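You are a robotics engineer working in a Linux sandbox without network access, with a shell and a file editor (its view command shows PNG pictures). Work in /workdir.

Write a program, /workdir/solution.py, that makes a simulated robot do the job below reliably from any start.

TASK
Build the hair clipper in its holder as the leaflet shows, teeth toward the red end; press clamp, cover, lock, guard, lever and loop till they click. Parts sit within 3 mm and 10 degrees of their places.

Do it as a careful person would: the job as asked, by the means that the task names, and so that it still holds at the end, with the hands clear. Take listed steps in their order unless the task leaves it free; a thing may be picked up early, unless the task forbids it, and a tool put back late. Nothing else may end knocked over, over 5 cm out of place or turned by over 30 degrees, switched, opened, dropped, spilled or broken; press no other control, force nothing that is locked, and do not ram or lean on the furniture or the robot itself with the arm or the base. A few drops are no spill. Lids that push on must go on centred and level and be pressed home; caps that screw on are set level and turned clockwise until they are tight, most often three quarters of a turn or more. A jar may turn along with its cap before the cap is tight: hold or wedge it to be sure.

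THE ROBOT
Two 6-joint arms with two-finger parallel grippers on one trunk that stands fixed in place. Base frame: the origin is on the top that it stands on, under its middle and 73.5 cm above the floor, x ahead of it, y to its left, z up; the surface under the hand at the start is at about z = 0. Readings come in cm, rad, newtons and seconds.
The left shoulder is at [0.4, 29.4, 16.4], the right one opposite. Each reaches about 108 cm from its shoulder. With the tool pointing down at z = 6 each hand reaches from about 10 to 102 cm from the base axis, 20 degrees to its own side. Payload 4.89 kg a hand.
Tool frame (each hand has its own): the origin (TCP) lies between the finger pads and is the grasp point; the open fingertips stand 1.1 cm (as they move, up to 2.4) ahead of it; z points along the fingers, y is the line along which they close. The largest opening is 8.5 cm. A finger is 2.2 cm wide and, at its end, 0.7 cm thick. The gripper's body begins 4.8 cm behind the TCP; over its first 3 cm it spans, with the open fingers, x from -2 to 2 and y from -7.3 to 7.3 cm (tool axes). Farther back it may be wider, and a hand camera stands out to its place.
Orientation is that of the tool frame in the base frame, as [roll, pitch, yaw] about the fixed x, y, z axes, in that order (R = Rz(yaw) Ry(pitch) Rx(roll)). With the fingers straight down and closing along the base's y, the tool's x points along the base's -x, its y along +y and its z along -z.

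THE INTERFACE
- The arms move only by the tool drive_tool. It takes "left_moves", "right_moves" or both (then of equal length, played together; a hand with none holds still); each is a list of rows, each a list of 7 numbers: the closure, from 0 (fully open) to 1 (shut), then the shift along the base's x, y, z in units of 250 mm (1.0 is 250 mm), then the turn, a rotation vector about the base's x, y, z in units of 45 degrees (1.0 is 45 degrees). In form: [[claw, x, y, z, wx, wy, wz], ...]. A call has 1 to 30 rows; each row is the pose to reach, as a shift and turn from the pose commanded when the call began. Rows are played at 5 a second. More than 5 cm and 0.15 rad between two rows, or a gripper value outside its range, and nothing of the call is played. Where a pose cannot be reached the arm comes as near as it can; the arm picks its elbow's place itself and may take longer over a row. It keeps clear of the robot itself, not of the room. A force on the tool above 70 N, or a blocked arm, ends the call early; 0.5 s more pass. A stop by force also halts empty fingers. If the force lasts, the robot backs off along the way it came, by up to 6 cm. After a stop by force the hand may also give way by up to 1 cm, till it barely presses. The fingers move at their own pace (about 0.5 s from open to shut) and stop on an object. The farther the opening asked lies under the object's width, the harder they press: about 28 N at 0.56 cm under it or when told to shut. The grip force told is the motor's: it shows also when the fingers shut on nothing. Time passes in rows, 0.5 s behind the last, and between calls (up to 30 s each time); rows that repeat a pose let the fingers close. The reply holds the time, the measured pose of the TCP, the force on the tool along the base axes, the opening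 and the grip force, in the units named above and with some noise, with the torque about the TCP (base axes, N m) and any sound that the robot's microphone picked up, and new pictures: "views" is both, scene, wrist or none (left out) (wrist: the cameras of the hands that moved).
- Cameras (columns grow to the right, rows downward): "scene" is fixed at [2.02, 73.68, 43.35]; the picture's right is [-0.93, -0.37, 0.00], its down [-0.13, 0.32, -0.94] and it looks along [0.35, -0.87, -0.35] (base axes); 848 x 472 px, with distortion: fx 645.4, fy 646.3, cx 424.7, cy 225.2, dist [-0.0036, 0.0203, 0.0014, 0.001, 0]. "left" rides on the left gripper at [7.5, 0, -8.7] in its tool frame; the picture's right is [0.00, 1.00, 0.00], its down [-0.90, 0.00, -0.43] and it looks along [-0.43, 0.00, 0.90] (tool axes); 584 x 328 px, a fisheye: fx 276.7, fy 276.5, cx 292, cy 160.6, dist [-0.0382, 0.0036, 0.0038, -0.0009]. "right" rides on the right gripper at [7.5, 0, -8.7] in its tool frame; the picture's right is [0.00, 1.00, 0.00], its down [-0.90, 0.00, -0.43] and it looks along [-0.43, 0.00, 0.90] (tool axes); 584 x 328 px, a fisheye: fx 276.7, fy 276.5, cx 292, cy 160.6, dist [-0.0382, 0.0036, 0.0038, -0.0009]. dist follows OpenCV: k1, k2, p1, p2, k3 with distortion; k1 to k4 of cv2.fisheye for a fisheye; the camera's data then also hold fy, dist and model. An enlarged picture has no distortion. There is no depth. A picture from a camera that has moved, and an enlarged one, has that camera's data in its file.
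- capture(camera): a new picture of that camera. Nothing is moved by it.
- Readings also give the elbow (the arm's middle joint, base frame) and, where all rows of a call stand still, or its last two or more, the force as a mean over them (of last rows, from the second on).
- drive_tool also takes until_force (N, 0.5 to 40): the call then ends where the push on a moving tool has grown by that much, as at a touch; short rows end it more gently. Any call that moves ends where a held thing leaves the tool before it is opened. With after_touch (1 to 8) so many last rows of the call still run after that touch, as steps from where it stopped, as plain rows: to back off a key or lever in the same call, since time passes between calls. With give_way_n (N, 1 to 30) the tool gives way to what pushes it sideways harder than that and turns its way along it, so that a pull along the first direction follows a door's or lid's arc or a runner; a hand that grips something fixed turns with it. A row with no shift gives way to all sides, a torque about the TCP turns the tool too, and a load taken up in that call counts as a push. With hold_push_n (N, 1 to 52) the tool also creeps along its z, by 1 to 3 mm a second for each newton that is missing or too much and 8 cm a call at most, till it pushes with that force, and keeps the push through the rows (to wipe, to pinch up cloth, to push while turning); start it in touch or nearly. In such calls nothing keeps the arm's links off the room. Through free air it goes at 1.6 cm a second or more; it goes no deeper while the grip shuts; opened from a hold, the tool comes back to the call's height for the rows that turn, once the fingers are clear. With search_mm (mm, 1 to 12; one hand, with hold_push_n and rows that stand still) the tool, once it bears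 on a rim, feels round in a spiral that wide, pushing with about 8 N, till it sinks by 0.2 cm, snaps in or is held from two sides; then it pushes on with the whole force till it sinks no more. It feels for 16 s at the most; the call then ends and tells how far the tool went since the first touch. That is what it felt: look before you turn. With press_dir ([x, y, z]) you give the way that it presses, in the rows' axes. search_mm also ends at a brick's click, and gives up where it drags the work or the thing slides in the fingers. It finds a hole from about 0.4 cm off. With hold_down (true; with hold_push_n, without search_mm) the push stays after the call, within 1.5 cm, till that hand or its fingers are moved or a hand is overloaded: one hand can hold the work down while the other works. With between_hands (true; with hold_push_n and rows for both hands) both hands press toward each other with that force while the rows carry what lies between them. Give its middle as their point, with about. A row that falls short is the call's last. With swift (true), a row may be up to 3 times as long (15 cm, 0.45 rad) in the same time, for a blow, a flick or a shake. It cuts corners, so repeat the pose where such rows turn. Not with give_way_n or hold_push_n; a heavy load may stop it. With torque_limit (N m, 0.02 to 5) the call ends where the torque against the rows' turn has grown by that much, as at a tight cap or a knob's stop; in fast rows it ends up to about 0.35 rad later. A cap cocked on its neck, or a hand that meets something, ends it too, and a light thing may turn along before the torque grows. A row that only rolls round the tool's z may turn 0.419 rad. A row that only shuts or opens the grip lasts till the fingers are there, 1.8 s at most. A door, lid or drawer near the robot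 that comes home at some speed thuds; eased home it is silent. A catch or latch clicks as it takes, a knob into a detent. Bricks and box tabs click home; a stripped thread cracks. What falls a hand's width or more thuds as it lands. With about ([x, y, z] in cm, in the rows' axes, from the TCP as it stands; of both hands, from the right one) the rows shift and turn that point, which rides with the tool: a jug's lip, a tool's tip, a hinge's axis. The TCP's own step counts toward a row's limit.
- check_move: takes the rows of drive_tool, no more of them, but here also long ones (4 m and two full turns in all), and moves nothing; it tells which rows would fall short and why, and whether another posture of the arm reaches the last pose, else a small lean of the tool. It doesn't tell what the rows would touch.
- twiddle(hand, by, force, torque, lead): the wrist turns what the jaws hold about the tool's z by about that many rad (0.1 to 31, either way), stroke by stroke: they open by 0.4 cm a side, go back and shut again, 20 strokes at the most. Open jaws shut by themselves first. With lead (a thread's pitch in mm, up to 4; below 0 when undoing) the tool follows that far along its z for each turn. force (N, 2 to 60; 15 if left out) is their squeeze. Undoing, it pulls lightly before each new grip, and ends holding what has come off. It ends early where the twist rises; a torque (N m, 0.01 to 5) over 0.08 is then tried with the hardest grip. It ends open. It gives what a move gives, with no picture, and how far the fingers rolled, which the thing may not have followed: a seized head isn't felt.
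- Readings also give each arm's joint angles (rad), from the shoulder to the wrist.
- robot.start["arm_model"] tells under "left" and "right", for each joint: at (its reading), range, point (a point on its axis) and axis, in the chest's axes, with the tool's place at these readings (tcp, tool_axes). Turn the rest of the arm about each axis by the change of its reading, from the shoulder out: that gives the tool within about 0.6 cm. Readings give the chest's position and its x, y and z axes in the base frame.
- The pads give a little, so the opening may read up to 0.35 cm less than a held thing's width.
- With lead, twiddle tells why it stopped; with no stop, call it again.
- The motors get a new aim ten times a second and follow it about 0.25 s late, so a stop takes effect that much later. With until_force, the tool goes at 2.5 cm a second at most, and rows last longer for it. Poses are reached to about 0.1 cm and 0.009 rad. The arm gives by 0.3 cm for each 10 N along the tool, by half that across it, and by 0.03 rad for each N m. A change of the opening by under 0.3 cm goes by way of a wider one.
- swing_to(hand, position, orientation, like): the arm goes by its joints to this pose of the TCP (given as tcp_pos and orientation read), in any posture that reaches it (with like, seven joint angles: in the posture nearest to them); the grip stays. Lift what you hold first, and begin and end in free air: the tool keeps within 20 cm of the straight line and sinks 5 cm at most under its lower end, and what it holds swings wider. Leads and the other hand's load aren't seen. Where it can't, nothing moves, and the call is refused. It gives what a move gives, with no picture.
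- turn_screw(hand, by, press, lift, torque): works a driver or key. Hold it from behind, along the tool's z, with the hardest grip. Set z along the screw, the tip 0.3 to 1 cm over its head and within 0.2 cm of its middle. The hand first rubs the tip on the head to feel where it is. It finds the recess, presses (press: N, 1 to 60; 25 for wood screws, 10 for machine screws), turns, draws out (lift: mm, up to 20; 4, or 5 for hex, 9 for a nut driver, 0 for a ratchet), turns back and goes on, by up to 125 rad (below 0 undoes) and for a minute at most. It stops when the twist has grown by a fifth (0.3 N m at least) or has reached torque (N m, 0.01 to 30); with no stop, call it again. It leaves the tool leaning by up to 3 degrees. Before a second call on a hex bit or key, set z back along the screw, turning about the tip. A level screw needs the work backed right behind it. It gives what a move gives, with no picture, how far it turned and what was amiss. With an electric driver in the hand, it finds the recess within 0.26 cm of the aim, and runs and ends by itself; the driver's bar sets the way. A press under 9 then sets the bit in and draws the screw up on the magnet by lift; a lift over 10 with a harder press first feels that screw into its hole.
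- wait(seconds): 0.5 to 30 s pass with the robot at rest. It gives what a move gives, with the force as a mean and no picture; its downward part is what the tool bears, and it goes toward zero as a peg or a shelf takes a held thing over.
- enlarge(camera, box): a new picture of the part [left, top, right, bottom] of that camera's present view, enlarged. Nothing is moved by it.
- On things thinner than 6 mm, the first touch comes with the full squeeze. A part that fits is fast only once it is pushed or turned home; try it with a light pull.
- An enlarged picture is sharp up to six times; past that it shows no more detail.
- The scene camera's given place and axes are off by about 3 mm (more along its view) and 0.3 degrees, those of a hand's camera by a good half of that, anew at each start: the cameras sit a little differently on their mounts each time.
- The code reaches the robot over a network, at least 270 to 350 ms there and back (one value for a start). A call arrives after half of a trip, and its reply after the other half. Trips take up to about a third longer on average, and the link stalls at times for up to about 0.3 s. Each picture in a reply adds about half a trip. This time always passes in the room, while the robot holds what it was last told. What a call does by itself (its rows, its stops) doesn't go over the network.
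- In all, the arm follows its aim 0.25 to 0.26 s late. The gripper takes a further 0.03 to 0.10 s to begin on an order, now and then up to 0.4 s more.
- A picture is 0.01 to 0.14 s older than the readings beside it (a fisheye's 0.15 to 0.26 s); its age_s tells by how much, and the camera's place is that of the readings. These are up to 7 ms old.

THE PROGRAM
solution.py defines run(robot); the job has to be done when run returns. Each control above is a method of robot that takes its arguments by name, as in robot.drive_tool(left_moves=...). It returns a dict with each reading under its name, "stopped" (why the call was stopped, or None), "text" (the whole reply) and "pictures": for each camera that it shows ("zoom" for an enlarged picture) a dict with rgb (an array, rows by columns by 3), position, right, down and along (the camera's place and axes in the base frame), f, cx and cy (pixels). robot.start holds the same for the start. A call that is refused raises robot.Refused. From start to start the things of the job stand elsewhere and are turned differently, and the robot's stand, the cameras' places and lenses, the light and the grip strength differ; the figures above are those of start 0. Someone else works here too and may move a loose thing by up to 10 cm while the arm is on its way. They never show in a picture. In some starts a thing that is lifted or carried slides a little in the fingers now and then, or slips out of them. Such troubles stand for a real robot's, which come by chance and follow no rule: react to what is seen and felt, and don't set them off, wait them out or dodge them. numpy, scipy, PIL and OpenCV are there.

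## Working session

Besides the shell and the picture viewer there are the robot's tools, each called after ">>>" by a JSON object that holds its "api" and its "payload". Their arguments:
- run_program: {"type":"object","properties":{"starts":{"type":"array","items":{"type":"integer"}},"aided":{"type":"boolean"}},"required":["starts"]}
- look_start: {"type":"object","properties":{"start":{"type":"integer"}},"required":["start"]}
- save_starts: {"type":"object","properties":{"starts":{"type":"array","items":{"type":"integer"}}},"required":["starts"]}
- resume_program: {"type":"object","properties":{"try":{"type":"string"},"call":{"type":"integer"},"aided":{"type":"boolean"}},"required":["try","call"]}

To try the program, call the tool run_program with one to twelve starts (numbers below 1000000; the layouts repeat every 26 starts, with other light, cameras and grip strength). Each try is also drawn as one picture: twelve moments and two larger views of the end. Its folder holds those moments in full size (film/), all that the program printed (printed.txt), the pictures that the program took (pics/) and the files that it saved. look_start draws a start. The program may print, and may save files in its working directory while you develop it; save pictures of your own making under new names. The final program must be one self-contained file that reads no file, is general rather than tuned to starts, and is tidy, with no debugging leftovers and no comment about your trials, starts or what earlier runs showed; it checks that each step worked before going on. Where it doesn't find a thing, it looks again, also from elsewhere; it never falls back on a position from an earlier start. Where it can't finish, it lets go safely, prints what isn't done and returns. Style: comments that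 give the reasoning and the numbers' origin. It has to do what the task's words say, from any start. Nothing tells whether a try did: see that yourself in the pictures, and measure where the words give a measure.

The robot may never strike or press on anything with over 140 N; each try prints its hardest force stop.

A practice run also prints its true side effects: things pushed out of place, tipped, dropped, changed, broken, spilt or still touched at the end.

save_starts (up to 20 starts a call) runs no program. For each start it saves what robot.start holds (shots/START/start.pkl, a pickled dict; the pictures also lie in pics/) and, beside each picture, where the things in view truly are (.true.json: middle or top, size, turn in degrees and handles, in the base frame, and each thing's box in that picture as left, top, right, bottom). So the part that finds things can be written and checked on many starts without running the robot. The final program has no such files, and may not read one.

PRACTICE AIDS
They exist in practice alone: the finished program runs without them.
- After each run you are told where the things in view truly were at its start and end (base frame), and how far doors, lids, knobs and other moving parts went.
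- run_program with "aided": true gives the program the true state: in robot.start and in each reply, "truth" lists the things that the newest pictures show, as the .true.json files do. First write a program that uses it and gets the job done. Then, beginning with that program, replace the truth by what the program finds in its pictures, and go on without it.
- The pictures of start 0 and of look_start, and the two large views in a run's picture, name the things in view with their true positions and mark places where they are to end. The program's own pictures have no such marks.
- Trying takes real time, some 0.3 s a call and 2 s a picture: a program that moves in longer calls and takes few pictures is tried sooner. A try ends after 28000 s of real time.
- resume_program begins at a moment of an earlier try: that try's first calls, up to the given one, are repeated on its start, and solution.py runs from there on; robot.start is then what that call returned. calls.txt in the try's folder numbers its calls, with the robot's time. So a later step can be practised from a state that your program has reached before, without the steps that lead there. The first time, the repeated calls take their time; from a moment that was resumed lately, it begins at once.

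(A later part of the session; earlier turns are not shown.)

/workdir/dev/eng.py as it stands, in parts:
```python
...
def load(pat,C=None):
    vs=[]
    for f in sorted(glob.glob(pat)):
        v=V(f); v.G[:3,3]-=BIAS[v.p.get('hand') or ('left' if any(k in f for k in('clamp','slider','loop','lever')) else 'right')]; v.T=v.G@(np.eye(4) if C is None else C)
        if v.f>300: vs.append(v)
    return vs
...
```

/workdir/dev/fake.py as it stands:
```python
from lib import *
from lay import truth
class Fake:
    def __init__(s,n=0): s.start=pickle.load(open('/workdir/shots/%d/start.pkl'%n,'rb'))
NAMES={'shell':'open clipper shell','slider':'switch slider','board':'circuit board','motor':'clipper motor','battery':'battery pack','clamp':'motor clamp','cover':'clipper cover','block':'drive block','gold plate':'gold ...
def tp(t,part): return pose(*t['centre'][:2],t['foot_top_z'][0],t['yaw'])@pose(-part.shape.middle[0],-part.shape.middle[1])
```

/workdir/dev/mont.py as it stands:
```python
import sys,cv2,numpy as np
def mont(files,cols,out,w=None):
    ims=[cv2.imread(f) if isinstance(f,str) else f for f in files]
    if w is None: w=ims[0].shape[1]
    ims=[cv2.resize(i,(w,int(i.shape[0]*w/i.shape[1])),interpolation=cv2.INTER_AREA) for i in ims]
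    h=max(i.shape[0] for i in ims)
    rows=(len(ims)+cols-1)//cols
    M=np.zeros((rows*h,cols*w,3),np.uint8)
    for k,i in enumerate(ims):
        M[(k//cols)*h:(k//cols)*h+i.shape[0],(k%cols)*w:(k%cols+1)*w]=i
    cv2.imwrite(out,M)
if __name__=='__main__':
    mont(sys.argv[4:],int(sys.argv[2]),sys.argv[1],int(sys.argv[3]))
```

```bash
cd /workdir && cat dev/hooks.py && cat src/20_models.py
```

```text
import pickle, time, json, sys, os
np.set_printoptions(precision=3,suppress=True,linewidth=200)
NAMES={'shell':'open clipper shell','slider':'switch slider','board':'circuit board','motor':'clipper motor','battery':'battery pack','clamp':'motor clamp','cover':'clipper cover','block':'drive block','gold plate':'gold comb plate','steel plate':'steel comb plate','lock':'plate lock','guard':'grey guard comb','lever':'taper lever','loop':'hanging loop'}
D=dict(n=0,part='-',view=None,items=[],truth={},t=0,resume=None,calls=0)
def save(name,v,**extra):
    d=dict(png=cv2.imencode('.png',v.rgb)[1],f=v.focal[0],fy=v.focal[1],cx=v.centre[0],cy=v.centre[1],camera=v.camera,**extra)
    if v.fisheye is not None: d.update(model='fisheye',dist=v.fisheye)
    pickle.dump(d,open(name+'.pkl','wb'))
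def flush():
    v=D['view']
    if v is None: return
    im=v.rgb[...,::-1].copy(); items=list({id(m):(m,T,h,q) for m,T,h,q in sorted(D['items'],key=lambda i:i[3])}.values())
    for (m,T,h,q),col in zip(items,[(255,0,255),(0,255,0),(0,255,255),(255,255,0)]*9):
        _,uv,_=v.edges_of(m,T,h)
        for p in uv[v.inside(uv)]: cv2.circle(im,tuple(np.round(p*16).astype(int).tolist()),12,col,-1,cv2.LINE_AA,4)
    cv2.putText(im,v.tag+' '+' '.join('%.2f'%i[3] for i in items),(4,20),0,.6,(0,255,255),1); cv2.imwrite(v.tag+'.jpg',im)
    save(v.tag,v,items=[(getattr(m,'name',''),T,q) for m,T,h,q in items],**v.extra); D.update(view=None,items=[])
_view_of=Arm.view_of
def view_of(self,picture):
    flush(); v=_view_of(self,picture); D['n']+=1; f=sys._getframe(2)
    while f.f_code.co_name in('close_view','site_view','look_at','look'): f=f.f_back
    v.tag='%03d_%s_%s'%(D['n'],D['part'].replace(' ','-'),f.f_code.co_name); D['view']=v
    v.extra=dict(hand=self.pose.copy(),width=self.width,truth=dict(D['truth']),arm=self.name); return v
Arm.view_of=view_of
_fit=fit
def fit(view,shape,start,spread,hiders=(),*a,**k):
    T,q=_fit(view,shape,start,spread,hiders,*a,**k)
    if view is D['view']: D['items'].append((shape,T,list(hiders),q))
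    return T,q
class Proxy:
    def __init__(s,r): s.r=r; s.start=r.start; s.Refused=r.Refused; s.note(r.start)
    def note(s,rep):
        for t in rep.get('truth') or []: D['truth'][t['name']]=t
        D['t']=rep.get('time',D['t'])
    def __getattr__(s,name):
        def call(**k):
            rep=getattr(s.r,name)(**k); s.note(rep); D['calls']+=1
            extra=[l for l in rep['text'].split('\n') if l and not l.startswith(('left_','right_','chest','time','picture','head pan')) and 'joints allow' not in l]
            if name not in('enlarge','capture') and extra and not(name=='check_move' and 'fall short' not in rep['text']):
                a='left' if 'left_moves' in k or k.get('hand')=='left' else 'right'
                print('      [%.0f %d]'%(D['t'],D['calls']),' '.join(extra).replace('; the commanded pose is now the measured one','').replace("the force on the tool changed by as much as was asked; the commanded pose now lies on the row's line, as far along as the tool got",'TOUCH')[:330],rep.get(a+'_wrist_force'),rep.get(a+'_width'))
            return rep
        return call
_init=Job.__init__
def init(self,robot):
    if D['resume']:
        st=pickle.load(open(D['resume'],'rb')); px=Proxy(robot); now=px.start; px.start=st['start']; _init(self,px)
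        for a,(aim,op,mount) in zip(self.arms,st['arms']): a.read(now); a.aim,a.opening,a.mount=aim,op,mount
        self.arm=self.arms[st['arm']]; self.room.leaflets,self.room.right,self.room.front=st['leaflets']; self.holder_at=st['H']; self.shell_in_holder=st['S']
        self.built=self.parts[:st['built']]; self.lying={p:st['lying'][p.name] for p in self.parts if p.name in st['lying']}; D['calls']=st['calls']
        self.__dict__.update(st['more']); self.survey=lambda:None
    else: _init(self,Proxy(robot))
    for p in self.parts: p.shape.name=p.name
    self.holder.name='holder'
Job.__init__=init
_build_in=Job.build_in
def build_in(self,part):
    D['part']=part.name; print('==',part.name,'t %.0f call %d'%(D['t'],D['calls']),'cpu %.0f'%time.process_time())
    pickle.dump(dict(start=self.robot.start,arms=[(a.aim,a.opening,a.mount) for a in self.arms],arm=self.arms.index(self.arm),leaflets=(self.room.leaflets,self.room.right,self.room.front),H=self.holder_at,S=self.shell_in_holder,
        built=len(self.built),lying={p.name:T for p,T in self.lying.items()},calls=D['calls'],more={k:getattr(self,k) for k in('others','colours') if hasattr(self,k)}),open('state_%s.pkl'%part.name.replace(' ','-'),'wb'))
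    try: return _build_in(self,part)
    finally:
        flush(); t=D['truth'].get(NAMES[part.name])
        if t: print('  truth in seat',(apply(inv(self.seat_of(part)),t['centre'])-part.shape.middle).round(2),'yaw %.0f'%wrap(t['yaw']-yaw_of(self.seat_of(part))),'tilt',t['tilt'],t['foot_top_z'])
Job.build_in=build_in
def wrapm(cls,name,show):
    f=getattr(cls,name)
    def g(self,*a,**k):
        r=f(self,*a,**k); show(self,r,*a); return r
    setattr(cls,name,g)
wrapm(Job,'calibrate',lambda s,r:print('  mount',s.arm.name,untwist(s.arm.mount)*[1,1,1,1e3,1e3,1e3],'holder',s.holder_at[:3,3],yaw_of(s.holder_at)))
wrapm(Job,'grasp',lambda s,r,p,h,a:print('  grasp',h.key,'w',s.arm.width,None if r is None else untwist(h.grip(s.arm.pose@r)@r)))

wrapm(Job,'in_fingers',lambda s,r,v,p,h:print('  in fingers',None if r is None else untwist(inv(pose(*apply(h,p.shape.middle)))@r@inv(h)@pose(*apply(h,p.shape.middle))).round(2),'q %.2f'%max(i[3] for i in D['items']),'w',s.arm.width))
wrapm(Job,'lower',lambda s,r,p,g:print('  lower',r,'off',(inv(s.holder_at)[:3,:3]@(s.arm.pose-g)[:3,3]).round(2),'F',s.arm.force,'w',s.arm.width))
wrapm(Job,'recognise',lambda s,r,p:print('  recognise',r,'q',np.round(sorted([i[3] for i in D['items']])[::-1][:3],2),err(s,p)))
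wrapm(Job,'search',lambda s,r,p:print('  search',err(s,p)))
wrapm(Job,'move_aside',lambda s,r,p,*a:print('  moved aside',s.lying[p][:2,3]))
wrapm(Job,'survey',lambda s,r:print('  survey',[(T[:2,3].round(1).tolist(),round(yaw_of(T))) for T in s.room.leaflets],[(t['centre'][:2],t['yaw']) for n,t in D['truth'].items() if 'leaflet' in n],'right',s.room.right,'missing',[p.name for p in s.parts if p not in s.lying]))
def err(s,p):
    t=D['truth'].get(NAMES[p.name])
    if not t: return ''
    if p not in s.lying: return 'truth %s yaw %s tilt %s'%(t['centre'],t['yaw'],t['tilt'])
    return 'at %s err %s %.0f tilt %s'%(t['centre'],(apply(s.lying[p],p.shape.middle)-t['centre'])[:2].round(1),wrap(yaw_of(s.lying[p])-t['yaw'],360/p.fold),t['tilt'])
_run=Job.run
def jrun(self):
    import io,contextlib,traceback
    log=open('log.txt','w',buffering=1)
    with contextlib.redirect_stdout(log):
        try: _run(self)
        except Exception: traceback.print_exc(file=log)
        flush()
    print(len(self.built),open('log.txt').read()[-120:] if len(self.built)<14 else 'all')
Job.run=jrun

_go=Arm.go
def go(self,*g,**k):
    try: return _go(self,*g,**k)
    except Stopped as e:
        print('  STOPPED at',self.pose[:3,3].round(1),'goals',[x[:3,3].round(1).tolist() for x in g],str(e)[-50:]); raise
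Arm.go=go
# ---------------------------------------------------------------- the things
# All sizes were measured on the things themselves, in enlarged pictures from several sides.

# Half of the line where shell and cover meet, outside and inside, and half of the head; (x, y).
RIM = np.array([(-7.06, 0), (-7.01, .91), (-6.77, 1.42), (-6.23, 1.77), (-5.51, 2.0), (-4.5, 2.11), (-3, 2.24),
                (-1.5, 2.27), (0, 2.27), (1, 2.26), (2, 2.18), (3.5, 2.1), (4.5, 2.15), (5.2, 2.2), (5.71, 2.13),
                (5.89, 1.85), (5.87, 0)])
RIM_INSIDE = np.array([(-6.74, 0), (-6.72, .81), (-6.53, 1.22), (-6.08, 1.5), (-5.46, 1.7), (-4.5, 1.8), (-3, 1.93),
                       (-1.5, 1.97), (0, 1.97), (1, 1.96), (2, 1.88), (3.5, 1.79), (4.5, 1.85), (5.2, 1.88),
                       (5.51, 1.76), (5.64, 1.3), (5.66, 0)])
HEAD = np.array([(5.85, 1.62), (5.96, 2.03), (6.38, 2.23), (7, 2.25), (7.71, 2.21), (8.26, 2.09), (8.59, 1.69),
                 (8.64, 1.0)])
# The shell's ribs as (x0, x1, y0, y1, top); one with y0 > 0 has a twin on the other side.
RIBS = [(-6.34, -6.1, -.7, .7, 1.0), (-3.74, -2.15, 1.35, 1.59, 1.0), (-1.2, -.95, -.8, .8, 1.2),
        (-.29, 0, -.5, .5, .71), (.36, 1.05, .65, .84, .71), (1.3, 1.59, -.5, .5, .71), (2.04, 2.29, -.79, .79, .91),
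        (2.95, 4.54, 1.24, 1.65, 1.0), (5.2, 5.44, .7, 1.3, .91), (-5.04, -4.65, 1.56, 1.72, 2.0),
        (5.15, 5.54, 1.66, 1.82, 2.0)]


def mirrored(half):
    return np.vstack([half * [1, -1], half[::-1]])


def holder_shape():
    s = Shape(0.3)
    s.box(-11.48, 11.48, -4.48, 4.48, 0, 1.175, 0.09)
    s.box(-9.18, 8.36, -2.97, 2.97, 1.1, 2.975, 0.09, edges="top side")
    s.box(7.48, 8.28, -1.57, 1.57, 2.9, 3.86, 0.04, edges="top side")
    s.box(-9.08, -8.38, -1.15, 1.15, 2.9, 3.64, 0.04, edges="top side")
    for side in (1, -1):
        for x in (5.6, -2.8):
            s.box(x - 0.67, x + 0.67, side * 2.36, side * 2.95, 2.9, 3.87, 0.04, edges="top side")
        for x in (10.4, -10.4):
            s.rod(x, side * 3.3, 0.4, 1.15, 1.35, 0.02, edges="top")
    return s.finish()


def shell_shape():
    s = Shape(0.15)
    for side in (1, -1):
        outer, inner = RIM * [1, side], RIM_INSIDE * [1, side]
        for line in (outer, inner):
            s.mark(np.c_[line, np.full(len(line), 1.61)], closed=False)
        corners = [0, 1, 3, 5, 8, 11, 13, 15, 16]
        for i, j in zip(corners, corners[1:]):
            s.prism(np.array([outer[i], inner[i], inner[j], outer[j]])[::side], 0.1, 1.57, edges="")
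        s.rod(-0.15, side * 1.15, 0.275, 0.4, 1.47, 0.02, edges="top side")
        s.rod(-0.15, side * 1.15, 0.148, 1.47, 2.04, 0.1, creases=False, edges="top side")
        s.rod(7.05, side * 1.1, 0.195, 1.6, 3.49, 0.18, creases=False, edges="top side")
    s.prism(mirrored(HEAD), 0.1, 1.61, 0.05, smooth=True, edges="top")
    s.box(-6.5, 6, -1.8, 1.8, 0, 0.3, edges="")
    for x0, x1, y0, y1, top in RIBS:
        for side in (1, -1)[:1 + (y0 > 0)]:
            s.box(x0, x1, side * y0, side * y1, 0.35, top, 0.04, edges="top")
    s.box(-8.6, -6.9, -0.67, 0.67, 0.8, 1.16, 0.05, edges="top")
    s.box(3.8, 5.13, -3.67, -2.0, 0.8, 1.16, 0.05, edges="top")
    for x, y in ((-8.0, 0), (4.45, -3.05)):
        s.rod(x, y, 0.195, 1.16, 1.94, 0.18, creases=False, edges="top side")
    return s.finish()


def cover_shape():
    s = Shape(0.15)
    rim = mirrored(RIM[1:-1])
    levels = [(0, 1, 0, 0), (.97, .98, .02, .02), (1.36, .955, .19, .22), (1.69, .87, .53, .46), (1.96, .4, 1.0, .75)]
    s.loft([np.c_[np.interp(rim[:, 0], [-7.2, -4.5, 4.5, 6.1], [tail - 7.2, 0.3 * tail - 4.5, 4.5, 6.1 - front]),
                  rim[:, 1] * width, np.full(len(rim), z)] for z, width, tail, front in levels])
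    # Its outline is dark on dark, so the label and the straight strokes of the maker's name count too.
    marks = [[(-3.75, -.9), (2.25, -.9), (2.25, .9), (-3.75, .9)],
             [(-3.27, .69), (-2.99, -.11), (-2.8, -.11), (-2.52, .69), (-2.69, .69), (-2.9, .04), (-3.09, .69)]]
    marks += [[(x, -.11), (x + .17, -.11), (x + .17, .69), (x, .69)] for x in (-2.45, -1.68, -.98, -.15, .7, 1.0, 1.54)]
    marks += [[(x, y), (x + .45, y), (x + .45, y + .14), (x, y + .14)]
              for x, y in ((-2.28, -.11), (-2.28, .23), (-2.28, .55), (-1.51, -.11))]
    for outline in marks:
        s.mark(np.c_[outline, np.full(len(outline), 1.99)])
    s.prism(mirrored(np.array([(-6.85, .85), (-6.1, 1.6), (-4.5, 1.95), (5.7, 1.95)])), 0.05, 1.3, edges="")
    s.box(-6.1, 5.3, -1.5, 1.5, 1.3, 1.75, edges="")
    return s.finish()


def slider_shape():
    s = Shape(0.07)
    s.box(-0.6, 0.6, -0.6, 0.6, 0, 1.0, 0.1)
    s.rod(0, 0, 0.3, 0.95, 1.82, 0.15, edges="top side")
    return s.finish()


def board_shape():
    s = Shape(0.1)
    s.box(-1.3, 1.3, -1.6, 1.6, 0, 0.16, 0.01, edges="top")
    s.hole(0, 0, 0.38, 0.16)
    for side in (1, -1):
        s.hole(-0.8, side * 1.15, 0.206, 0.16)
    s.box(0.51, 1.24, -1.08, 0.29, 0.16, 1.06, 0.02)
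    s.rod(0.885, 0.9, 0.3, 0.16, 0.97, 0.03, edges="top side")
    for x, y in ((-0.95, 0), (-0.95, 0.4), (-0.95, -0.4), (-0.05, 1.02), (-0.05, -1.02)):
        s.box(x - 0.15, x + 0.15, y - 0.08, y + 0.08, 0.16, 0.22, edges="top", solid=False)
    return s.finish()


def motor_shape():
    s = Shape(0.1)
    section = mirrored(np.array([(0, .79), (.44, 1.12), (.9, 1.19), (1.36, 1.12), (1.8, .79)]))
    s.prism(section, -0.91, 1.39, 0.02, smooth=True, frame=ALONG_X)
    s.prism(section, -1.39, -0.91, 0.02, smooth=True, frame=ALONG_X, edges="side foot")
    s.rod(0.88, 0, 0.4, 1.49, 1.79, 0.02, frame=ALONG_X)
    return s.finish()


def battery_shape():
    s = Shape(0.12)
    s.box(-2.39, 2.39, -1.3, 1.3, 0, 1.9, 0.45, creases=False)
    s.box(1.8, 2.4, -0.74, 0.74, 0.5, 1.92, 0.05)
    return s.finish()


def clamp_shape():
    s = Shape(0.1)
    s.box(-0.6, 0.6, -1.575, 1.575, 1.28, 1.62, 0.09)
    for side in (1, -1):
        s.box(-0.6, 0.6, side * 1.26, side * 1.575, 0, 1.35, 0.09, edges="side foot")
    return s.finish()


def pinned_shape(x0, x1, half_width, height, teeth=0.0):
    """The block and the two plates: a slab with a hole for each of the head's pins."""
    s = Shape(0.1)
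    s.box(x0, x1, -half_width, half_width, 0, height, 0.02, edges="top" if teeth else "top side foot")
    for side in (1, -1):
        s.hole(0, side * 1.1, 0.255, height)
    if teeth:
        s.box(x1, x1 + teeth, 0.05 - half_width, half_width - 0.05, 0, height - 0.08, edges="")
    return s.finish()


def lock_shape():
    s = Shape(0.1)
    s.box(-0.7, 0.7, -1.7, 1.7, 0, 0.98, 0.1)
    for side in (1, -1):    # the seam between its two halves
        s.mark([(side * 0.69, -1.6, 0.5), (side * 0.69, 1.6, 0.5)], (side, 0, 0), closed=False)
        s.mark([(-0.6, side * 1.69, 0.5), (0.6, side * 1.69, 0.5)], (0, side, 0), closed=False)
    return s.finish()


def guard_shape():
    s = Shape(0.1)
    s.box(-1.79, -0.49, -2.64, 2.64, 0.8, 1.1, 0.06, edges="top side")
    for side in (1, -1):
        s.box(-1.79, 0.2, side * 2.32, side * 2.64, 0, 1.0, 0.06, edges="side foot")
    s.spacing = 0.45    # else the many long edges of the fins outvote the few that run across
    ridge = [(1.72, 0.61), (0.92, 1.68), (-0.48, 1.71), (-1.65, 1.2)]
    for y in 0.51 * np.arange(-5, 6):
        s.prism(ridge + [(-1.65, 0.9), (1.1, 0.1)], y - 0.08, y + 0.08, frame=ALONG_Y, edges="")
        for (x0, z0), (x1, z1) in zip(ridge, ridge[1:]):
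            s.mark([(x0, y - 0.08, z0), (x1, y - 0.08, z1), (x1, y + 0.08, z1), (x0, y + 0.08, z0)],
                   unit(np.array([z1 - z0, 0, x0 - x1])))
    return s.finish()


def lever_shape():
    s = Shape(0.1)
    s.rod(0, 0, 0.596, 0, 0.86, 0.09)
    s.hole(0, 0, 0.235, 0.86)
    s.box(-3.3, -0.4, -0.39, 0.195, 0, 0.84, 0.1)
    s.box(-3.4, -2.71, -0.77, 0.2, 0, 1.05, 0.15)
    return s.finish()


def loop_shape():
    s = Shape(0.1)
    for x, outside, inside in ((0, 0.585, 0.234), (-1.435, 0.99, 0.64)):
        s.rod(x, 0, outside, 0, 0.89, 0.08)
        s.hole(x, 0, inside, 0.89)
    return s.finish()
```

```bash
cd /workdir && cat runs/019_start13/log.txt | cut -c1-200 | sed -n 1,140p; grep -h "left the tool" runs/019_start*/log.txt | cut -c1-300 | head -3; cat dev/t12.py | head -70
```

```text
  mount right [ 0.205 -0.17   0.103 -3.714  2.92   2.019] holder [34.996  0.482 -0.001] -89.97682033073572
  mount left [-0.073  0.086 -0.071 -0.954  0.689 -3.295] holder [35.01   0.489 -0.006] -90.01940388566888
  survey [([61.3, 67.1], -89), ([59.8, 1.1], -89)] [([60.2, 1.3], -89.0)] right -60.0 missing []
== shell t 128 call 36 cpu 41
  recognise True q [0.78 0.48 0.25] at [18.4, 2.1, 1.7] err [ 0.  -0.1] -0 tilt 0
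  grasp ('left', False, 0, 0) w 4.56 [-0.003 -0.039 -0.062  0.002  0.005  0.003]
  in fingers [ 0.    0.06  0.04 -0.    0.   -0.  ] q 0.76 w 4.56
      [165 57] stopped in row 10 (left hand): TOUCH [0.2, -0.3, 0.1] 4.56
  lower True off [-0.12  0.07  0.05] F [ 0.2 -0.3  0.1] w 4.56
  seated [-0.001  0.003  0.     0.002 -0.     0.   ] 0.80 shell [-1.329  0.055  0.001]
  truth in seat [-0.   -0.06 -0.04] yaw -0 tilt 0 [3.0, 6.5]
== slider t 170 call 61 cpu 44
  recognise True q [0.81 0.81 0.81] at [17.1, 13.7, 0.9] err [ 0. -0.] 0 tilt 0
  grasp ('left', False, 0, 0) w 1.2 [-0.032 -0.015 -0.017  0.004  0.005  0.003]
  in fingers [-0.05  0.05  0.02 -0.   -0.06 -0.  ] q 0.73 w 1.2
      [214 87] stopped in row 4 (left hand): TOUCH [-1.1, 0.1, 0.2] 1.2
      [221 88] the left tool went since the first touch: [0.08, 0.22, -0.31] stopped in row 3 (left hand): it sank and bears again, or is held from two sides [-0.4, 0.1, 0.1] 1.2
  lower True off [-0.13  0.08  0.05] F [-0.95 -0.6   7.4 ] w 1.2
  seated [-0.007  0.019  0.    -0.003 -0.004  0.004] 0.73 shell [-1.301  0.057  0.001]
  truth in seat [-0.06  0.03  0.02] yaw -0 tilt 0 [3.4, 5.2]
== board t 225 call 92 cpu 45
  recognise True q [0.77 0.39 0.31] at [42.7, -20.8, 2.0] err [-0.1  0. ] -0 tilt 0
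  grasp ('left', False, 0, 0) w 3.22 [ 0.021  0.006  0.002  0.002  0.    -0.005]
  in fingers [-0.03  0.03  0.    0.   -0.   -0.  ] q 0.73 w 3.22
      [252 110] stopped in row 8 (left hand): TOUCH [-0.1, -0.6, 0.2] 3.22
  lower True off [ 0.07 -0.03  0.25] F [-0.1 -0.6  0.2] w 3.22
  seated [ 0.044 -0.033  0.     0.003  0.015  0.   ] 0.68 shell [-1.282  0.042  0.003]
  truth in seat [ 0.02 -0.05  0.01] yaw -0 tilt 3 [4.4, 5.6]
== motor t 256 call 114 cpu 47
  recognise True q [0.81 0.8  0.27] at [36.0, 20.9, 0.9] err [-0. -0.] -0 tilt 0
  grasp ('left', False, 0, 0) w 2.35 [-0.005  0.014 -0.047 -0.002  0.004 -0.007]
  in fingers [-0.02 -0.01 -0.    0.   -0.    0.01] q 0.80 w 2.35
      [289 137] stopped in row 6 (left hand): TOUCH [-0.6, -0.3, -0.5] 2.35
  lower True off [-0.01  0.02  0.41] F [-0.6 -0.3 -0.5] w 2.35
  seated [ 0.073  0.059  0.    -0.001 -0.012  0.009] 0.73 shell [-1.296 -0.001 -0.   ]
  truth in seat [0.03 0.09 0.03] yaw 0 tilt 0 [3.4, 5.2]
== battery t 294 call 141 cpu 48
  recognise True q [0.72 0.48 0.4 ] at [32.2, 31.4, 1.0] err [0. 0.] -0 tilt 0
  grasp ('left', False, 0, 0) w 2.58 [-0.004  0.004 -0.01  -0.004  0.     0.001]
  in fingers [-0.07 -0.01  0.09 -0.    0.05  0.  ] q 0.80 w 2.58
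      [324 161] stopped in row 9 (left hand): TOUCH [-0.4, -0.3, 1.1] 2.58
  lower True off [-0.06  0.    0.23] F [-0.4 -0.3  1.1] w 2.58
  seated [ 0.002  0.041  0.    -0.001  0.006 -0.009] 0.83 shell [-1.308 -0.053  0.006]
  truth in seat [-0.06  0.07  0.07] yaw -0 tilt 0 [3.4, 5.3]
== clamp t 329 call 165 cpu 48
  recognise True q [0.86 0.86 0.86] at [52.5, 29.2, 0.8] err [0. 0.] -0 tilt 0
  grasp ('left', False, 0, 0) w 3.16 [ 0.045  0.015  0.007  0.002  0.003 -0.012]
  in fingers [ 0.06  0.02  0.01 -0.   -0.07  0.  ] q 0.77 w 3.16
      [364 182] heard: snap stopped in row 12 (left hand): TOUCH [-1.1, -0.3, 0.6] 3.16
  lower True off [ 0.09  0.08 -0.01] F [-1.1 -0.3  0.6] w 3.16
  seated [ 0.006  0.011  0.     0.004 -0.     0.01 ] 0.76 shell [-1.309 -0.007  0.009]
  truth in seat [-0.05 -0.04 -0.  ] yaw 0 tilt 0 [4.0, 5.6]
== cover t 368 call 186 cpu 50
  recognise True q [0.64 0.36 0.15] at [12.8, -24.1, 1.0] err [-0. -0.] 0 tilt 0
  grasp ('left', False, 0, 0) w 4.55 [ 0.012  0.016 -0.075  0.002 -0.002 -0.003]
  in fingers [-0.01 -0.01  0.08 -0.    0.01  0.  ] q 0.79 w 4.55
      [396 201] heard: snap stopped in row 11 (left hand): TOUCH [-1.0, -0.8, -0.2] 4.55
  lower True off [0.07 0.03 0.11] F [-1.  -0.8 -0.2] w 4.55
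  seated [ 0.025 -0.001  0.    -0.002 -0.009 -0.   ] 0.67 shell [-1.264  0.01   0.008]
  truth in seat [ 0.01 -0.02  0.03] yaw -0 tilt 0 [4.6, 6.6]
== block t 400 call 205 cpu 51
  recognise True q [0.94 0.93 0.75] at [19.0, -31.1, 0.5] err [ 0. -0.] 0 tilt 0
  grasp ('left', False, 180, 0) w 3.4 [ 0.063  0.016  0.023 -0.007 -0.    -0.011]
  in fingers [ 0.06 -0.01 -0.09  0.   -0.03 -0.  ] q 0.92 w 3.4
      [431 222] stopped in row 17 (left hand): TOUCH [1.2, 0.8, -0.1] 3.4
  lower True off [-0.03  0.02 -0.07] F [ 1.2  0.8 -0.1] w 3.4
  seated [ 0.007  0.043  0.    -0.     0.009  0.005] 0.89 shell [-1.242 -0.031  0.005]
  truth in seat [0.03 0.08 0.06] yaw 1 tilt 0 [4.6, 5.5]
== gold plate t 436 call 226 cpu 52
  recognise True q [0.75 0.73 0.59] at [43.7, -26.4, 1.5] err [0.1 0. ] 0 tilt 0
  grasp ('left', False, 0, 0) w 4.05 [ 0.016  0.03   0.01  -0.001 -0.006 -0.   ]
  in fingers [-0.01 -0.02 -0.    0.   -0.    0.  ] q 0.78 w 4.05
      [466 244] stopped in row 10 (left hand): TOUCH [-0.4, -0.1, 0.4] 4.05
  lower True off [ 0.06  0.01 -0.01] F [-0.4 -0.1  0.4] w 4.05
  seated [0.08  0.001 0.    0.003 0.007 0.002] 0.74 shell [-1.273 -0.035  0.004]
  truth in seat [ 0.01 -0.01 -0.01] yaw -0 tilt 0 [5.5, 5.8]
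== steel plate t 470 call 248 cpu 53
  recognise True q [0.84 0.84 0.69] at [45.0, -33.0, 1.6] err [ 0.  -0.1] 0 tilt 0
  grasp ('left', False, 0, 0) w 4.61 [ 0.031  0.02  -0.001  0.002  0.004  0.008]
  in fingers [ 0.03 -0.01  0.   -0.   -0.   -0.  ] q 0.79 w 4.61
      [500 268] stopped in row 10 (left hand): TOUCH [0.0, 0.6, -0.1] 4.61
  lower True off [0.04 0.06 0.01] F [ 0.   0.6 -0.1] w 4.61
  seated [ 0.019  0.048  0.     0.001  0.009 -0.003] 0.82 shell [-1.256 -0.024  0.006]
  truth in seat [-0.    0.07  0.01] yaw -0 tilt 0 [5.7, 6.0]
== lock t 505 call 272 cpu 54
  recognise True q [0.81 0.81 0.8 ] at [51.0, -28.0, 0.5] err [ 0.1 -0. ] 0 tilt 0
  grasp ('left', False, 0, 0) w 3.38 [-0.044 -0.     0.052  0.004 -0.001  0.001]
  in fingers [ 0.18 -0.   -0.24 -0.   -0.04  0.  ] q 0.84 w 3.38
      [539 290] stopped in row 8 (left hand): TOUCH [0.6, 0.4, -0.8] 3.38
      [542 291] the left tool went since the first touch: [-0.01, 0.0, -0.07] heard: snap stopped in row 3 (left hand): it sank and bears again, or is held from two sides [0.5, -0.3, 0.4] 3.38
  lower True off [ 0.06  0.01 -0.17] F [-0.56 -0.62  5.03] w 3.38
  seated [ 0.023  0.012  0.    -0.     0.01  -0.002] 0.77 shell [-1.306 -0.02   0.005]
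  truth in seat [-0.05 -0.02  0.07] yaw 180 tilt 0 [6.1, 7.1]
== guard t 545 call 295 cpu 55
  recognise True q [0.55 0.54 0.5 ] at [18.6, -13.7, 0.9] err [ 0.  -0.2] 0 tilt 0
  grasp ('left', False, 0, 0) w 5.28 [ 0.135 -0.005 -0.081 -0.    -0.005 -0.003]
  in fingers [0.17 0.03 0.04 0.   0.04 0.  ] q 0.69 w 5.28
      [587 319] heard: snap stopped in row 9 (left hand): TOUCH [0.4, -0.4, 0.8] 5.28
  lower True off [ 0.06 -0.04 -0.05] F [ 0.4 -0.4  0.8] w 5.28
  seated [0.07  0.006 0.    0.    0.021 0.003] 0.68 shell [-1.306 -0.02   0.005]
  truth in seat [-0.01 -0.03 -0.06] yaw 1 tilt 0 [5.3, 7.0]
== lever t 590 call 323 cpu 56
  recognise True q [0.8  0.8  0.51] at [41.2, 18.3, 0.6] err [0.1 0. ] -0 tilt 0
  grasp ('left', False, 0, 0) w 3.99 [ 0.013 -0.016  0.03  -0.004  0.     0.004]
  in fingers [ 0.01  0.03 -0.03 -0.    0.05  0.  ] q 0.77 w 3.99
      [618 339] heard: snap stopped in row 10 (left hand): TOUCH [-0.8, 0.0, -0.2] 3.99
  lower True off [-0.05 -0.02 -0.05] F [-0.8  0.  -0.2] w 3.99
  seated [-0.008  0.01   0.    -0.01   0.003  0.   ] 0.81 shell [-1.32  -0.001  0.004]
  truth in seat [-0.05 -0.09  0.12] yaw -0 tilt 0 [4.2, 5.3]
== loop t 622 call 343 cpu 57
  recognise True q [0.71 0.71 0.51] at [22.9, 32.2, 0.5] err [-0.1  0. ] -0 tilt 0
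  grasp ('right', False, 0, 0) w 2.0 [-0.019  0.018  0.005  0.002 -0.002 -0.003]
  in fingers [ 0.01 -0.03 -0.   -0.   -0.    0.  ] q 0.73 w 2.0
      [675 369] heard: snap stopped in row 8 (right hand): TOUCH [0.0, 0.4, 1.0] 2.0
  lower True off [ 0.   -0.01  0.06] F [0.  0.4 1. ] w 2.0
  seated [ 0.056  0.027  0.    -0.002 -0.     0.002] 0.72 shell [-1.343 -0.004  0.005]
  truth in seat [0.05 0.03 0.1 ] yaw -0 tilt 0 [4.2, 5.1]
      [666 360] stopped in row 12 (left hand): the held thing left the tool [0.0, -0.2, 0.1] 2.62
      [248 94] stopped in row 2 (left hand): the held thing left the tool [0.5, -0.5, -0.1] 2.58
from fake import *
import re,collections
P={p.name.replace(' ','-'):p for p in leaflet_steps()}
def pairs(pat):
  for d in sorted(glob.glob('runs/'+pat),key=lambda d:int(d.split('start')[1])):
    fs=sorted(glob.glob(d+'/[0-9]*.pkl')); ref=None
    for f in fs:
        m=re.search(r'/(\d+)_([^/]*)_([a-z]+)\.pkl',f)
        if m.group(2) not in P: continue
        p=P[m.group(2)]
        if m.group(3)=='grasp': ref=f
        elif m.group(3)=='insert' and ref:
            R,I=loadv(ref),loadv(f); ref=None
            T=[i for i in R.d['items'] if i[0]==p.name][0][1]
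            tr=apply(inv(I.d['hand']),I.d['truth'][NAMES[p.name]]['centre'])-apply(inv(R.d['hand']),R.d['truth'][NAMES[p.name]]['centre'])
            yield p,R,I,T,tr
if __name__=='__main__':
  res=collections.defaultdict(list)
  for p,R,I,T,tr in pairs('01[79]_start*'):
    hs=hand_shape(R.d['width']); im=imprint(R,p.shape,T,[(hs,R.d['hand'])]); held=inv(R.d['hand'])@T; hand=I.d['hand']
    about=hand@pose(*apply(held,p.shape.middle))
    A,q0=fit(I,im,hand@held,[.02,.1,.02,0,0,.01],[],about,(.12,.07,.05))
    B,q1=fit(I,im,hand@held,[.1,.1,.3,0.01,.1,.01],[],about,(.12,.07,.05))
    u=untwist(inv(about)@B@inv(hand@held)@about); a=untwist(inv(about)@A@inv(hand@held)@about)
    res[p.name].append((q0,q1,*u[[0,2,4]],*a[:2],len(im.points)))
    if q0<.7 or np.abs(tr).max()>.17: print(I.name[5:],'q0 %.2f q1 %.2f'%(q0,q1),u.round(2),'true',tr.round(1))
  for n,r in res.items():
    r=np.array(r); print(n.ljust(12),len(r),'q0 min %.2f med %.2f'%(r[:,0].min(),np.median(r[:,0])),'gain max %.2f'%(r[:,1]-r[:,0]).max(),'free x,z,pitch mean',r[:,2:5].mean(0).round(2),'sd',r[:,2:5].std(0).round(2),'null xy sd',r[:,5:7].std(0).round(3),'n',int(r[:,7].min()))
```

```bash
cd /workdir && grep -h -o "heard[^.]*" runs/01[79]_start*/log.txt | sed 's/[0-9.]\+/N/g' | cut -c1-80 | sort | uniq -c | sort -rn | head -20; ls shots | head -40 | tr '\n' ' '; ls dev; cat dev/lib.py | head -60
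```

```text
     15 heard: snap stopped in row N (left hand): TOUCH [-N
     13 heard: snap stopped in row N (left hand): TOUCH [N
      9 heard: snap stopped in row N (right hand): TOUCH [-N
      8 heard: snap stopped in row N (right hand): TOUCH [N
      6 heard: snap stopped in row N (right hand): it sank and bears again, or is held f
      6 heard: snap stopped in row N (left hand): it sank and bears again, or is held fr
      2 heard: snap [-N
      2 heard: pop, snap stopped in row N (left hand): it sank and bears again, or is he
      1 heard: snap [N
      1 heard: pop, snap stopped in row N (right hand): it sank and bears again, or is h
0 1 10 11 12 13 14 15 16 17 18 19 2 20 22 23 24 25 3 4 5 6 7 8 9 aid.py
base0.py
col1.py
cover.par
eng.py
eng_old.py
exp1.py
exp2.py
exp3.py
fake.py
fit2.py
fit3.py
fit_cover.py
fit_guard.py
fit_holder.py
fit_parts.py
fit_shell.py
guard.par
holder.par
holder2.par
hooks.py
job1.py
lay.py
lg
lib.py
mont.py
odd.py
parts.par
plot.py
q.txt
rest_shape.txt
save.py
shell.par
shell2.par
src_019
t1.py
t10.py
t11.py
t12.py
t13.py
t14.py
t15.py
t16.py
t17.py
t18.py
t19.py
t2.py
t20.py
t21.py
t22.py
t3.py
t4.py
t5.py
t6.py
t7.py
t8.py
t9.py
tab.py
import glob,pickle,json,sys,time,os
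sys.path.insert(0,'/workdir/dev')
from mont import mont
for _f in sorted(glob.glob('/workdir/src/*.py')): exec(compile(open(_f).read(),_f,'exec'))
np.set_printoptions(precision=3,suppress=True,linewidth=200)
def draw(v,items,scale=1,hiders=(),col=(255,0,255),im=None):
    if im is None: im=cv2.resize(v.rgb[...,::-1],None,fx=scale,fy=scale,interpolation=cv2.INTER_CUBIC)
    for m,T in items:
        _,uv,_=v.edges_of(m,T,hiders)
        for p in uv[v.inside(uv)]: cv2.circle(im,tuple(np.round(((p+.5)*scale-.5)*16).astype(int).tolist()),14,col,-1,cv2.LINE_AA,4)
    return im
def label(im,t,y=20):
    cv2.putText(im,t,(4,y),0,.6,(0,0,0),4); cv2.putText(im,t,(4,y),0,.6,(0,255,255),1); return im
def loadv(f):
    d=pickle.load(open(f,'rb')); d['rgb']=cv2.imdecode(d['png'],1); v=View(d,d['camera']); v.d=d; v.name=f; return v
```

```bash
cd /workdir && grep -B7 -A3 "pop" runs/01[79]_start*/log.txt | cut -c1-230; echo; grep -h -B1 "it sank\|gave up\|felt" runs/019_start*/log.txt | grep "went since" | sed 's/.*touch: //' | cut -c1-100 | head -60; python3 - <<'E'
import pickle,glob,numpy as np
from scipy.spatial.transform import Rotation
np.set_printoptions(precision=3,suppress=True,linewidth=200)
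for f in sorted(glob.glob('shots/*/start.pkl'))[:8]:
    s=pickle.load(open(f,'rb'))
    for a in('left','right'):
        R=Rotation.from_euler('xyz',s[a+'_orientation']).as_matrix(); p=s['pictures'][a]
        print(f,a,R.T@(np.array(p['position'])-s[a+'_tcp_pos']),R.T@p['along'],R.T@p['right'])
E
```

```text
runs/017_start4/log.txt-  seated [ 0.049 -0.027  0.     0.     0.016 -0.003] 0.89 shell [-1.344  0.14  -0.009]
runs/017_start4/log.txt-  truth in seat [0.03 0.   0.08] yaw -0 tilt 0 [6.1, 7.1]
runs/017_start4/log.txt-== guard t 578 call 306 cpu 60
runs/017_start4/log.txt-  recognise True q [0.65 0.61 0.58] at [18.0, -23.4, 0.9] err [ 0. -0.] -1 tilt 0
runs/017_start4/log.txt-  grasp ('left', False, 0, 0) w 5.29 [ 0.068 -0.026 -0.103 -0.004 -0.002  0.001]
runs/017_start4/log.txt-  in fingers [ 0.07  0.03  0.   -0.    0.   -0.  ] q 0.70 w 5.29
runs/017_start4/log.txt-      [625 327] stopped in row 5 (left hand): TOUCH [-0.7, -0.6, 1.4] 5.29
runs/017_start4/log.txt:      [633 328] the left tool went since the first touch: [-0.19, -0.3, -0.7] heard: pop, snap stopped in row 3 (left hand): it sank and bears again, or is held from two sides [-0.5, 0.3, 0.5] 5.29
runs/017_start4/log.txt-  lower True off [ 0.28 -0.15 -0.11] F [-0.71 -0.47  7.23] w 5.29
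runs/017_start4/log.txt-  seated [ 0.159 -0.078  0.     0.002 -0.     0.038] 0.64 shell [-1.344  0.137 -0.009]
runs/017_start4/log.txt-  truth in seat [ 0.18 -0.07 -0.05] yaw 3 tilt 0 [5.3, 7.0]
--
runs/019_start15/log.txt-  seated [ 0.044  0.002  0.    -0.001  0.012  0.014] 0.83 shell [-1.254  0.028 -0.001]
runs/019_start15/log.txt-  truth in seat [ 0.01 -0.05  0.07] yaw 0 tilt 0 [6.1, 7.1]
runs/019_start15/log.txt-== guard t 598 call 316 cpu 68
runs/019_start15/log.txt-  recognise True q [0.68 0.67 0.55] at [31.8, -49.3, 0.9] err [0.1 0. ] -0 tilt 0
runs/019_start15/log.txt-  grasp ('right', False, 0, 0) w 5.28 [ 0.014  0.02  -0.056 -0.002  0.002 -0.001]
runs/019_start15/log.txt-  in fingers [-0.    0.04 -0.    0.   -0.    0.  ] q 0.70 w 5.28
runs/019_start15/log.txt-      [641 343] stopped in row 3 (right hand): TOUCH [-0.1, 0.3, 0.4] 5.28
runs/019_start15/log.txt:      [645 344] the right tool went since the first touch: [-0.04, -0.13, -0.63] heard: pop, snap stopped in row 3 (right hand): it sank and bears again, or is held from two sides [-0.7, -0.3, 1.3] 5.28
runs/019_start15/log.txt-  lower True off [ 0.11 -0.01 -0.12] F [-0.7  -1.11  5.01] w 5.28
runs/019_start15/log.txt-  seated [-0.016  0.039  0.     0.001  0.008  0.006] 0.71 shell [-1.254  0.018 -0.001]
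runs/019_start15/log.txt-  truth in seat [-0.05 -0.03 -0.05] yaw 0 tilt 0 [5.3, 7.0]
--
runs/019_start16/log.txt-  seated [ 0.079 -0.079  0.     0.002  0.016 -0.003] 0.89 shell [-1.351  0.129 -0.008]
runs/019_start16/log.txt-  truth in seat [ 0.08 -0.14  0.06] yaw 179 tilt 0 [6.1, 7.1]
runs/019_start16/log.txt-== guard t 626 call 335 cpu 63
runs/019_start16/log.txt-  recognise True q [0.69 0.64 0.63] at [12.4, -15.8, 0.9] err [ 0.  -0.1] 1 tilt 0
runs/019_start16/log.txt-  grasp ('left', False, 180, 0) w 5.3 [ 0.191 -0.053 -0.018  0.002  0.005 -0.004]
runs/019_start16/log.txt-  in fingers [-0.13 -0.09  0.1  -0.    0.02  0.  ] q 0.71 w 5.3
runs/019_start16/log.txt-      [656 352] stopped in row 5 (left hand): TOUCH [-0.4, 0.4, 0.1] 5.3
runs/019_start16/log.txt:      [660 353] the left tool went since the first touch: [0.04, -0.02, -0.61] heard: pop, snap stopped in row 3 (left hand): it sank and bears again, or is held from two sides [-0.3, -0.2, 0.3] 5.3
runs/019_start16/log.txt-  lower True off [ 0.1   0.03 -0.06] F [-0.35 -1.09  5.49] w 5.3
runs/019_start16/log.txt-  seated [-0.008  0.036  0.     0.001 -0.003 -0.006] 0.68 shell [-1.309  0.084 -0.009]
runs/019_start16/log.txt-  truth in seat [-0.01 -0.08 -0.06] yaw -1 tilt 0 [5.3, 7.0]

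[-0.08, 0.11, -0.25] stopped in row 3 (left hand): it sank and bears again, or is held from two side
[0.19, 0.18, 0.03] stopped in row 3 (left hand): it sank and bears again, or is held from two sides 
[0.07, 0.14, 0.01] stopped in row 3 (left hand): it sank and bears again, or is held from two sides 
[0.07, -0.06, -0.01] stopped in row 3 (left hand): it sank and bears again, or is held from two side
[-0.03, -0.07, -1.82] stopped in row 3 (left hand): it sank and bears again, or is held from two sid
[0.08, -0.25, -0.05] stopped in row 3 (left hand): it sank and bears again, or is held from two side
[-0.05, -0.12, -0.01] stopped in row 3 (left hand): it sank and bears again, or is held from two sid
[0.18, 0.09, 0.03] stopped in row 3 (left hand): it sank and bears again, or is held from two sides 
[-0.02, -0.07, -0.29] heard: snap stopped in row 3 (left hand): it sank and bears again, or is held 
[0.08, 0.22, -0.31] stopped in row 3 (left hand): it sank and bears again, or is held from two sides
[-0.01, 0.0, -0.07] heard: snap stopped in row 3 (left hand): it sank and bears again, or is held fr
[-0.01, -0.12, -0.48] stopped in row 3 (right hand): it sank and bears again, or is held from two si
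[-0.15, -0.14, -0.35] heard: snap stopped in row 3 (right hand): it sank and bears again, or is held
[0.01, 0.12, -0.01] stopped in row 3 (left hand): it sank and bears again, or is held from two sides
[-0.03, -0.07, -1.84] stopped in row 3 (left hand): it sank and bears again, or is held from two sid
[0.21, -0.22, 0.01] stopped in row 3 (left hand): it sank and bears again, or is held from two sides
[-0.04, -0.13, -0.63] heard: pop, snap stopped in row 3 (right hand): it sank and bears again, or is
[-0.17, 0.11, -0.36] stopped in row 3 (left hand): it sank and bears again, or is held from two side
[-0.08, 0.03, -0.5] stopped in row 3 (left hand): it sank and bears again, or is held from two sides
[-0.04, -0.22, 0.03] stopped in row 3 (left hand): it sank and bears again, or is held from two side
[0.04, -0.02, -0.61] heard: pop, snap stopped in row 3 (left hand): it sank and bears again, or is h
[0.21, 0.04, -0.01] stopped in row 3 (left hand): it sank and bears again, or is held from two sides
[0.0, -0.22, 0.02] stopped in row 3 (left hand): it sank and bears again, or is held from two sides 
[-0.01, -0.09, -0.5] stopped in row 3 (left hand): it sank and bears again, or is held from two side
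[-0.11, -0.09, -1.84] stopped in row 3 (left hand): it sank and bears again, or is held from two sid
[0.15, -0.15, -0.29] stopped in row 3 (right hand): it sank and bears again, or is held from two sid
[-0.02, -0.13, 0.03] stopped in row 3 (right hand): it sank and bears again, or is held from two sid
[-0.16, -0.18, -0.57] stopped in row 3 (right hand): it sank and bears again, or is held from two si
[-0.09, -0.23, -1.84] stopped in row 3 (right hand): it sank and bears again, or is held from two si
[0.0, -0.25, -0.07] stopped in row 3 (right hand): it sank and bears again, or is held from two side
[0.0, -0.33, -0.3] stopped in row 3 (right hand): it sank and bears again, or is held from two sides
[0.22, -0.3, -0.3] stopped in row 3 (right hand): it sank and bears again, or is held from two sides
[0.02, -0.23, -0.27] stopped in row 3 (right hand): it sank and bears again, or is held from two sid
[-0.14, -0.34, -0.29] stopped in row 3 (right hand): it sank and bears again, or is held from two si
[0.1, -0.11, -0.14] stopped in row 3 (left hand): it sank and bears again, or is held from two sides
[-0.17, -0.09, 0.04] stopped in row 3 (left hand): it sank and bears again, or is held from two side
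[0.0, -0.23, -1.83] stopped in row 3 (left hand): it sank and bears again, or is held from two sides
[0.13, 0.07, 0.01] stopped in row 3 (left hand): it sank and bears again, or is held from two sides 
[0.16, -0.16, -0.3] stopped in row 3 (left hand): it sank and bears again, or is held from two sides
[-0.08, -0.14, -0.49] stopped in row 3 (right hand): it sank and bears again, or is held from two si
[-0.03, -0.06, -0.08] heard: snap stopped in row 3 (right hand): it sank and bears again, or is held
[0.04, -0.06, -1.83] stopped in row 3 (left hand): it sank and bears again, or is held from two side
[0.0, -0.01, -0.32] heard: snap stopped in row 3 (left hand): it sank and bears again, or is held fr
[-0.06, -0.05, -0.06] heard: snap stopped in row 3 (left hand): it sank and bears again, or is held 
shots/0/start.pkl left [ 7.44   0.049 -8.72 ] [-0.429  0.     0.903] [ 0.  1. -0.]
shots/0/start.pkl right [ 7.51  -0.158 -8.72 ] [-0.429  0.001  0.903] [ 0.001  1.    -0.001]
shots/1/start.pkl left [ 7.57   0.021 -8.74 ] [-0.431 -0.001  0.902] [0.    1.    0.002]
shots/1/start.pkl right [ 7.45   0.142 -8.76 ] [-0.431 -0.     0.902] [0. 1. 0.]
shots/10/start.pkl left [ 7.48   0.072 -8.7  ] [-0.43   0.     0.903] [0.002 1.    0.001]
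shots/10/start.pkl right [ 7.37  -0.032 -8.75 ] [-0.43   0.     0.903] [0.001 1.    0.   ]
shots/11/start.pkl left [ 7.54 -0.04 -8.72] [-0.43  -0.     0.903] [0.002 1.    0.001]
shots/11/start.pkl right [ 7.61   0.121 -8.71 ] [-0.43  -0.001  0.903] [0.002 1.    0.002]
shots/12/start.pkl left [ 7.54  -0.031 -8.74 ] [-0.432  0.     0.902] [-0.  1. -0.]
shots/12/start.pkl right [ 7.64   0.102 -8.73 ] [-0.432  0.001  0.902] [-0.     1.    -0.001]
shots/13/start.pkl left [ 7.42  -0.028 -8.71 ] [-0.43  -0.     0.903] [-0.  1.  0.]
shots/13/start.pkl right [ 7.57 -0.18 -8.75] [-0.43  -0.     0.903] [-0.  1.  0.]
shots/14/start.pkl left [ 7.44  -0.022 -8.73 ] [-0.431 -0.001  0.902] [-0.001  1.     0.   ]
shots/14/start.pkl right [ 7.57  -0.103 -8.73 ] [-0.431 -0.001  0.902] [0.    1.    0.001]
shots/15/start.pkl left [ 7.49   0.061 -8.73 ] [-0.432 -0.     0.902] [0.001 1.    0.001]
shots/15/start.pkl right [ 7.38 -0.03 -8.72] [-0.431 -0.     0.902] [0.    1.    0.001]
```

```bash
cd /workdir && ls runs/019_start13/*.jpg | head -24; python3 dev/mont.py v/a.png 2 700 $(ls runs/019_start13/*sight.jpg | head -4)
```

```text
runs/019_start13/001_-_survey.jpg
runs/019_start13/002_-_sight.jpg
runs/019_start13/003_-_sight.jpg
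runs/019_start13/004_-_sight.jpg
runs/019_start13/005_-_sight.jpg
runs/019_start13/006_-_calibrate.jpg
runs/019_start13/007_-_calibrate.jpg
runs/019_start13/008_-_calibrate.jpg
runs/019_start13/009_-_calibrate.jpg
runs/019_start13/010_-_survey.jpg
runs/019_start13/011_-_sight.jpg
runs/019_start13/012_-_sight.jpg
runs/019_start13/013_-_sight.jpg
runs/019_start13/014_-_sight.jpg
runs/019_start13/015_-_calibrate.jpg
runs/019_start13/016_-_calibrate.jpg
runs/019_start13/017_-_calibrate.jpg
runs/019_start13/018_-_calibrate.jpg
runs/019_start13/019_shell_recognise.jpg
runs/019_start13/020_shell_grasp.jpg
runs/019_start13/021_shell_grasp.jpg
runs/019_start13/022_shell_insert.jpg
runs/019_start13/023_shell_seated.jpg
runs/019_start13/024_slider_recognise.jpg
```

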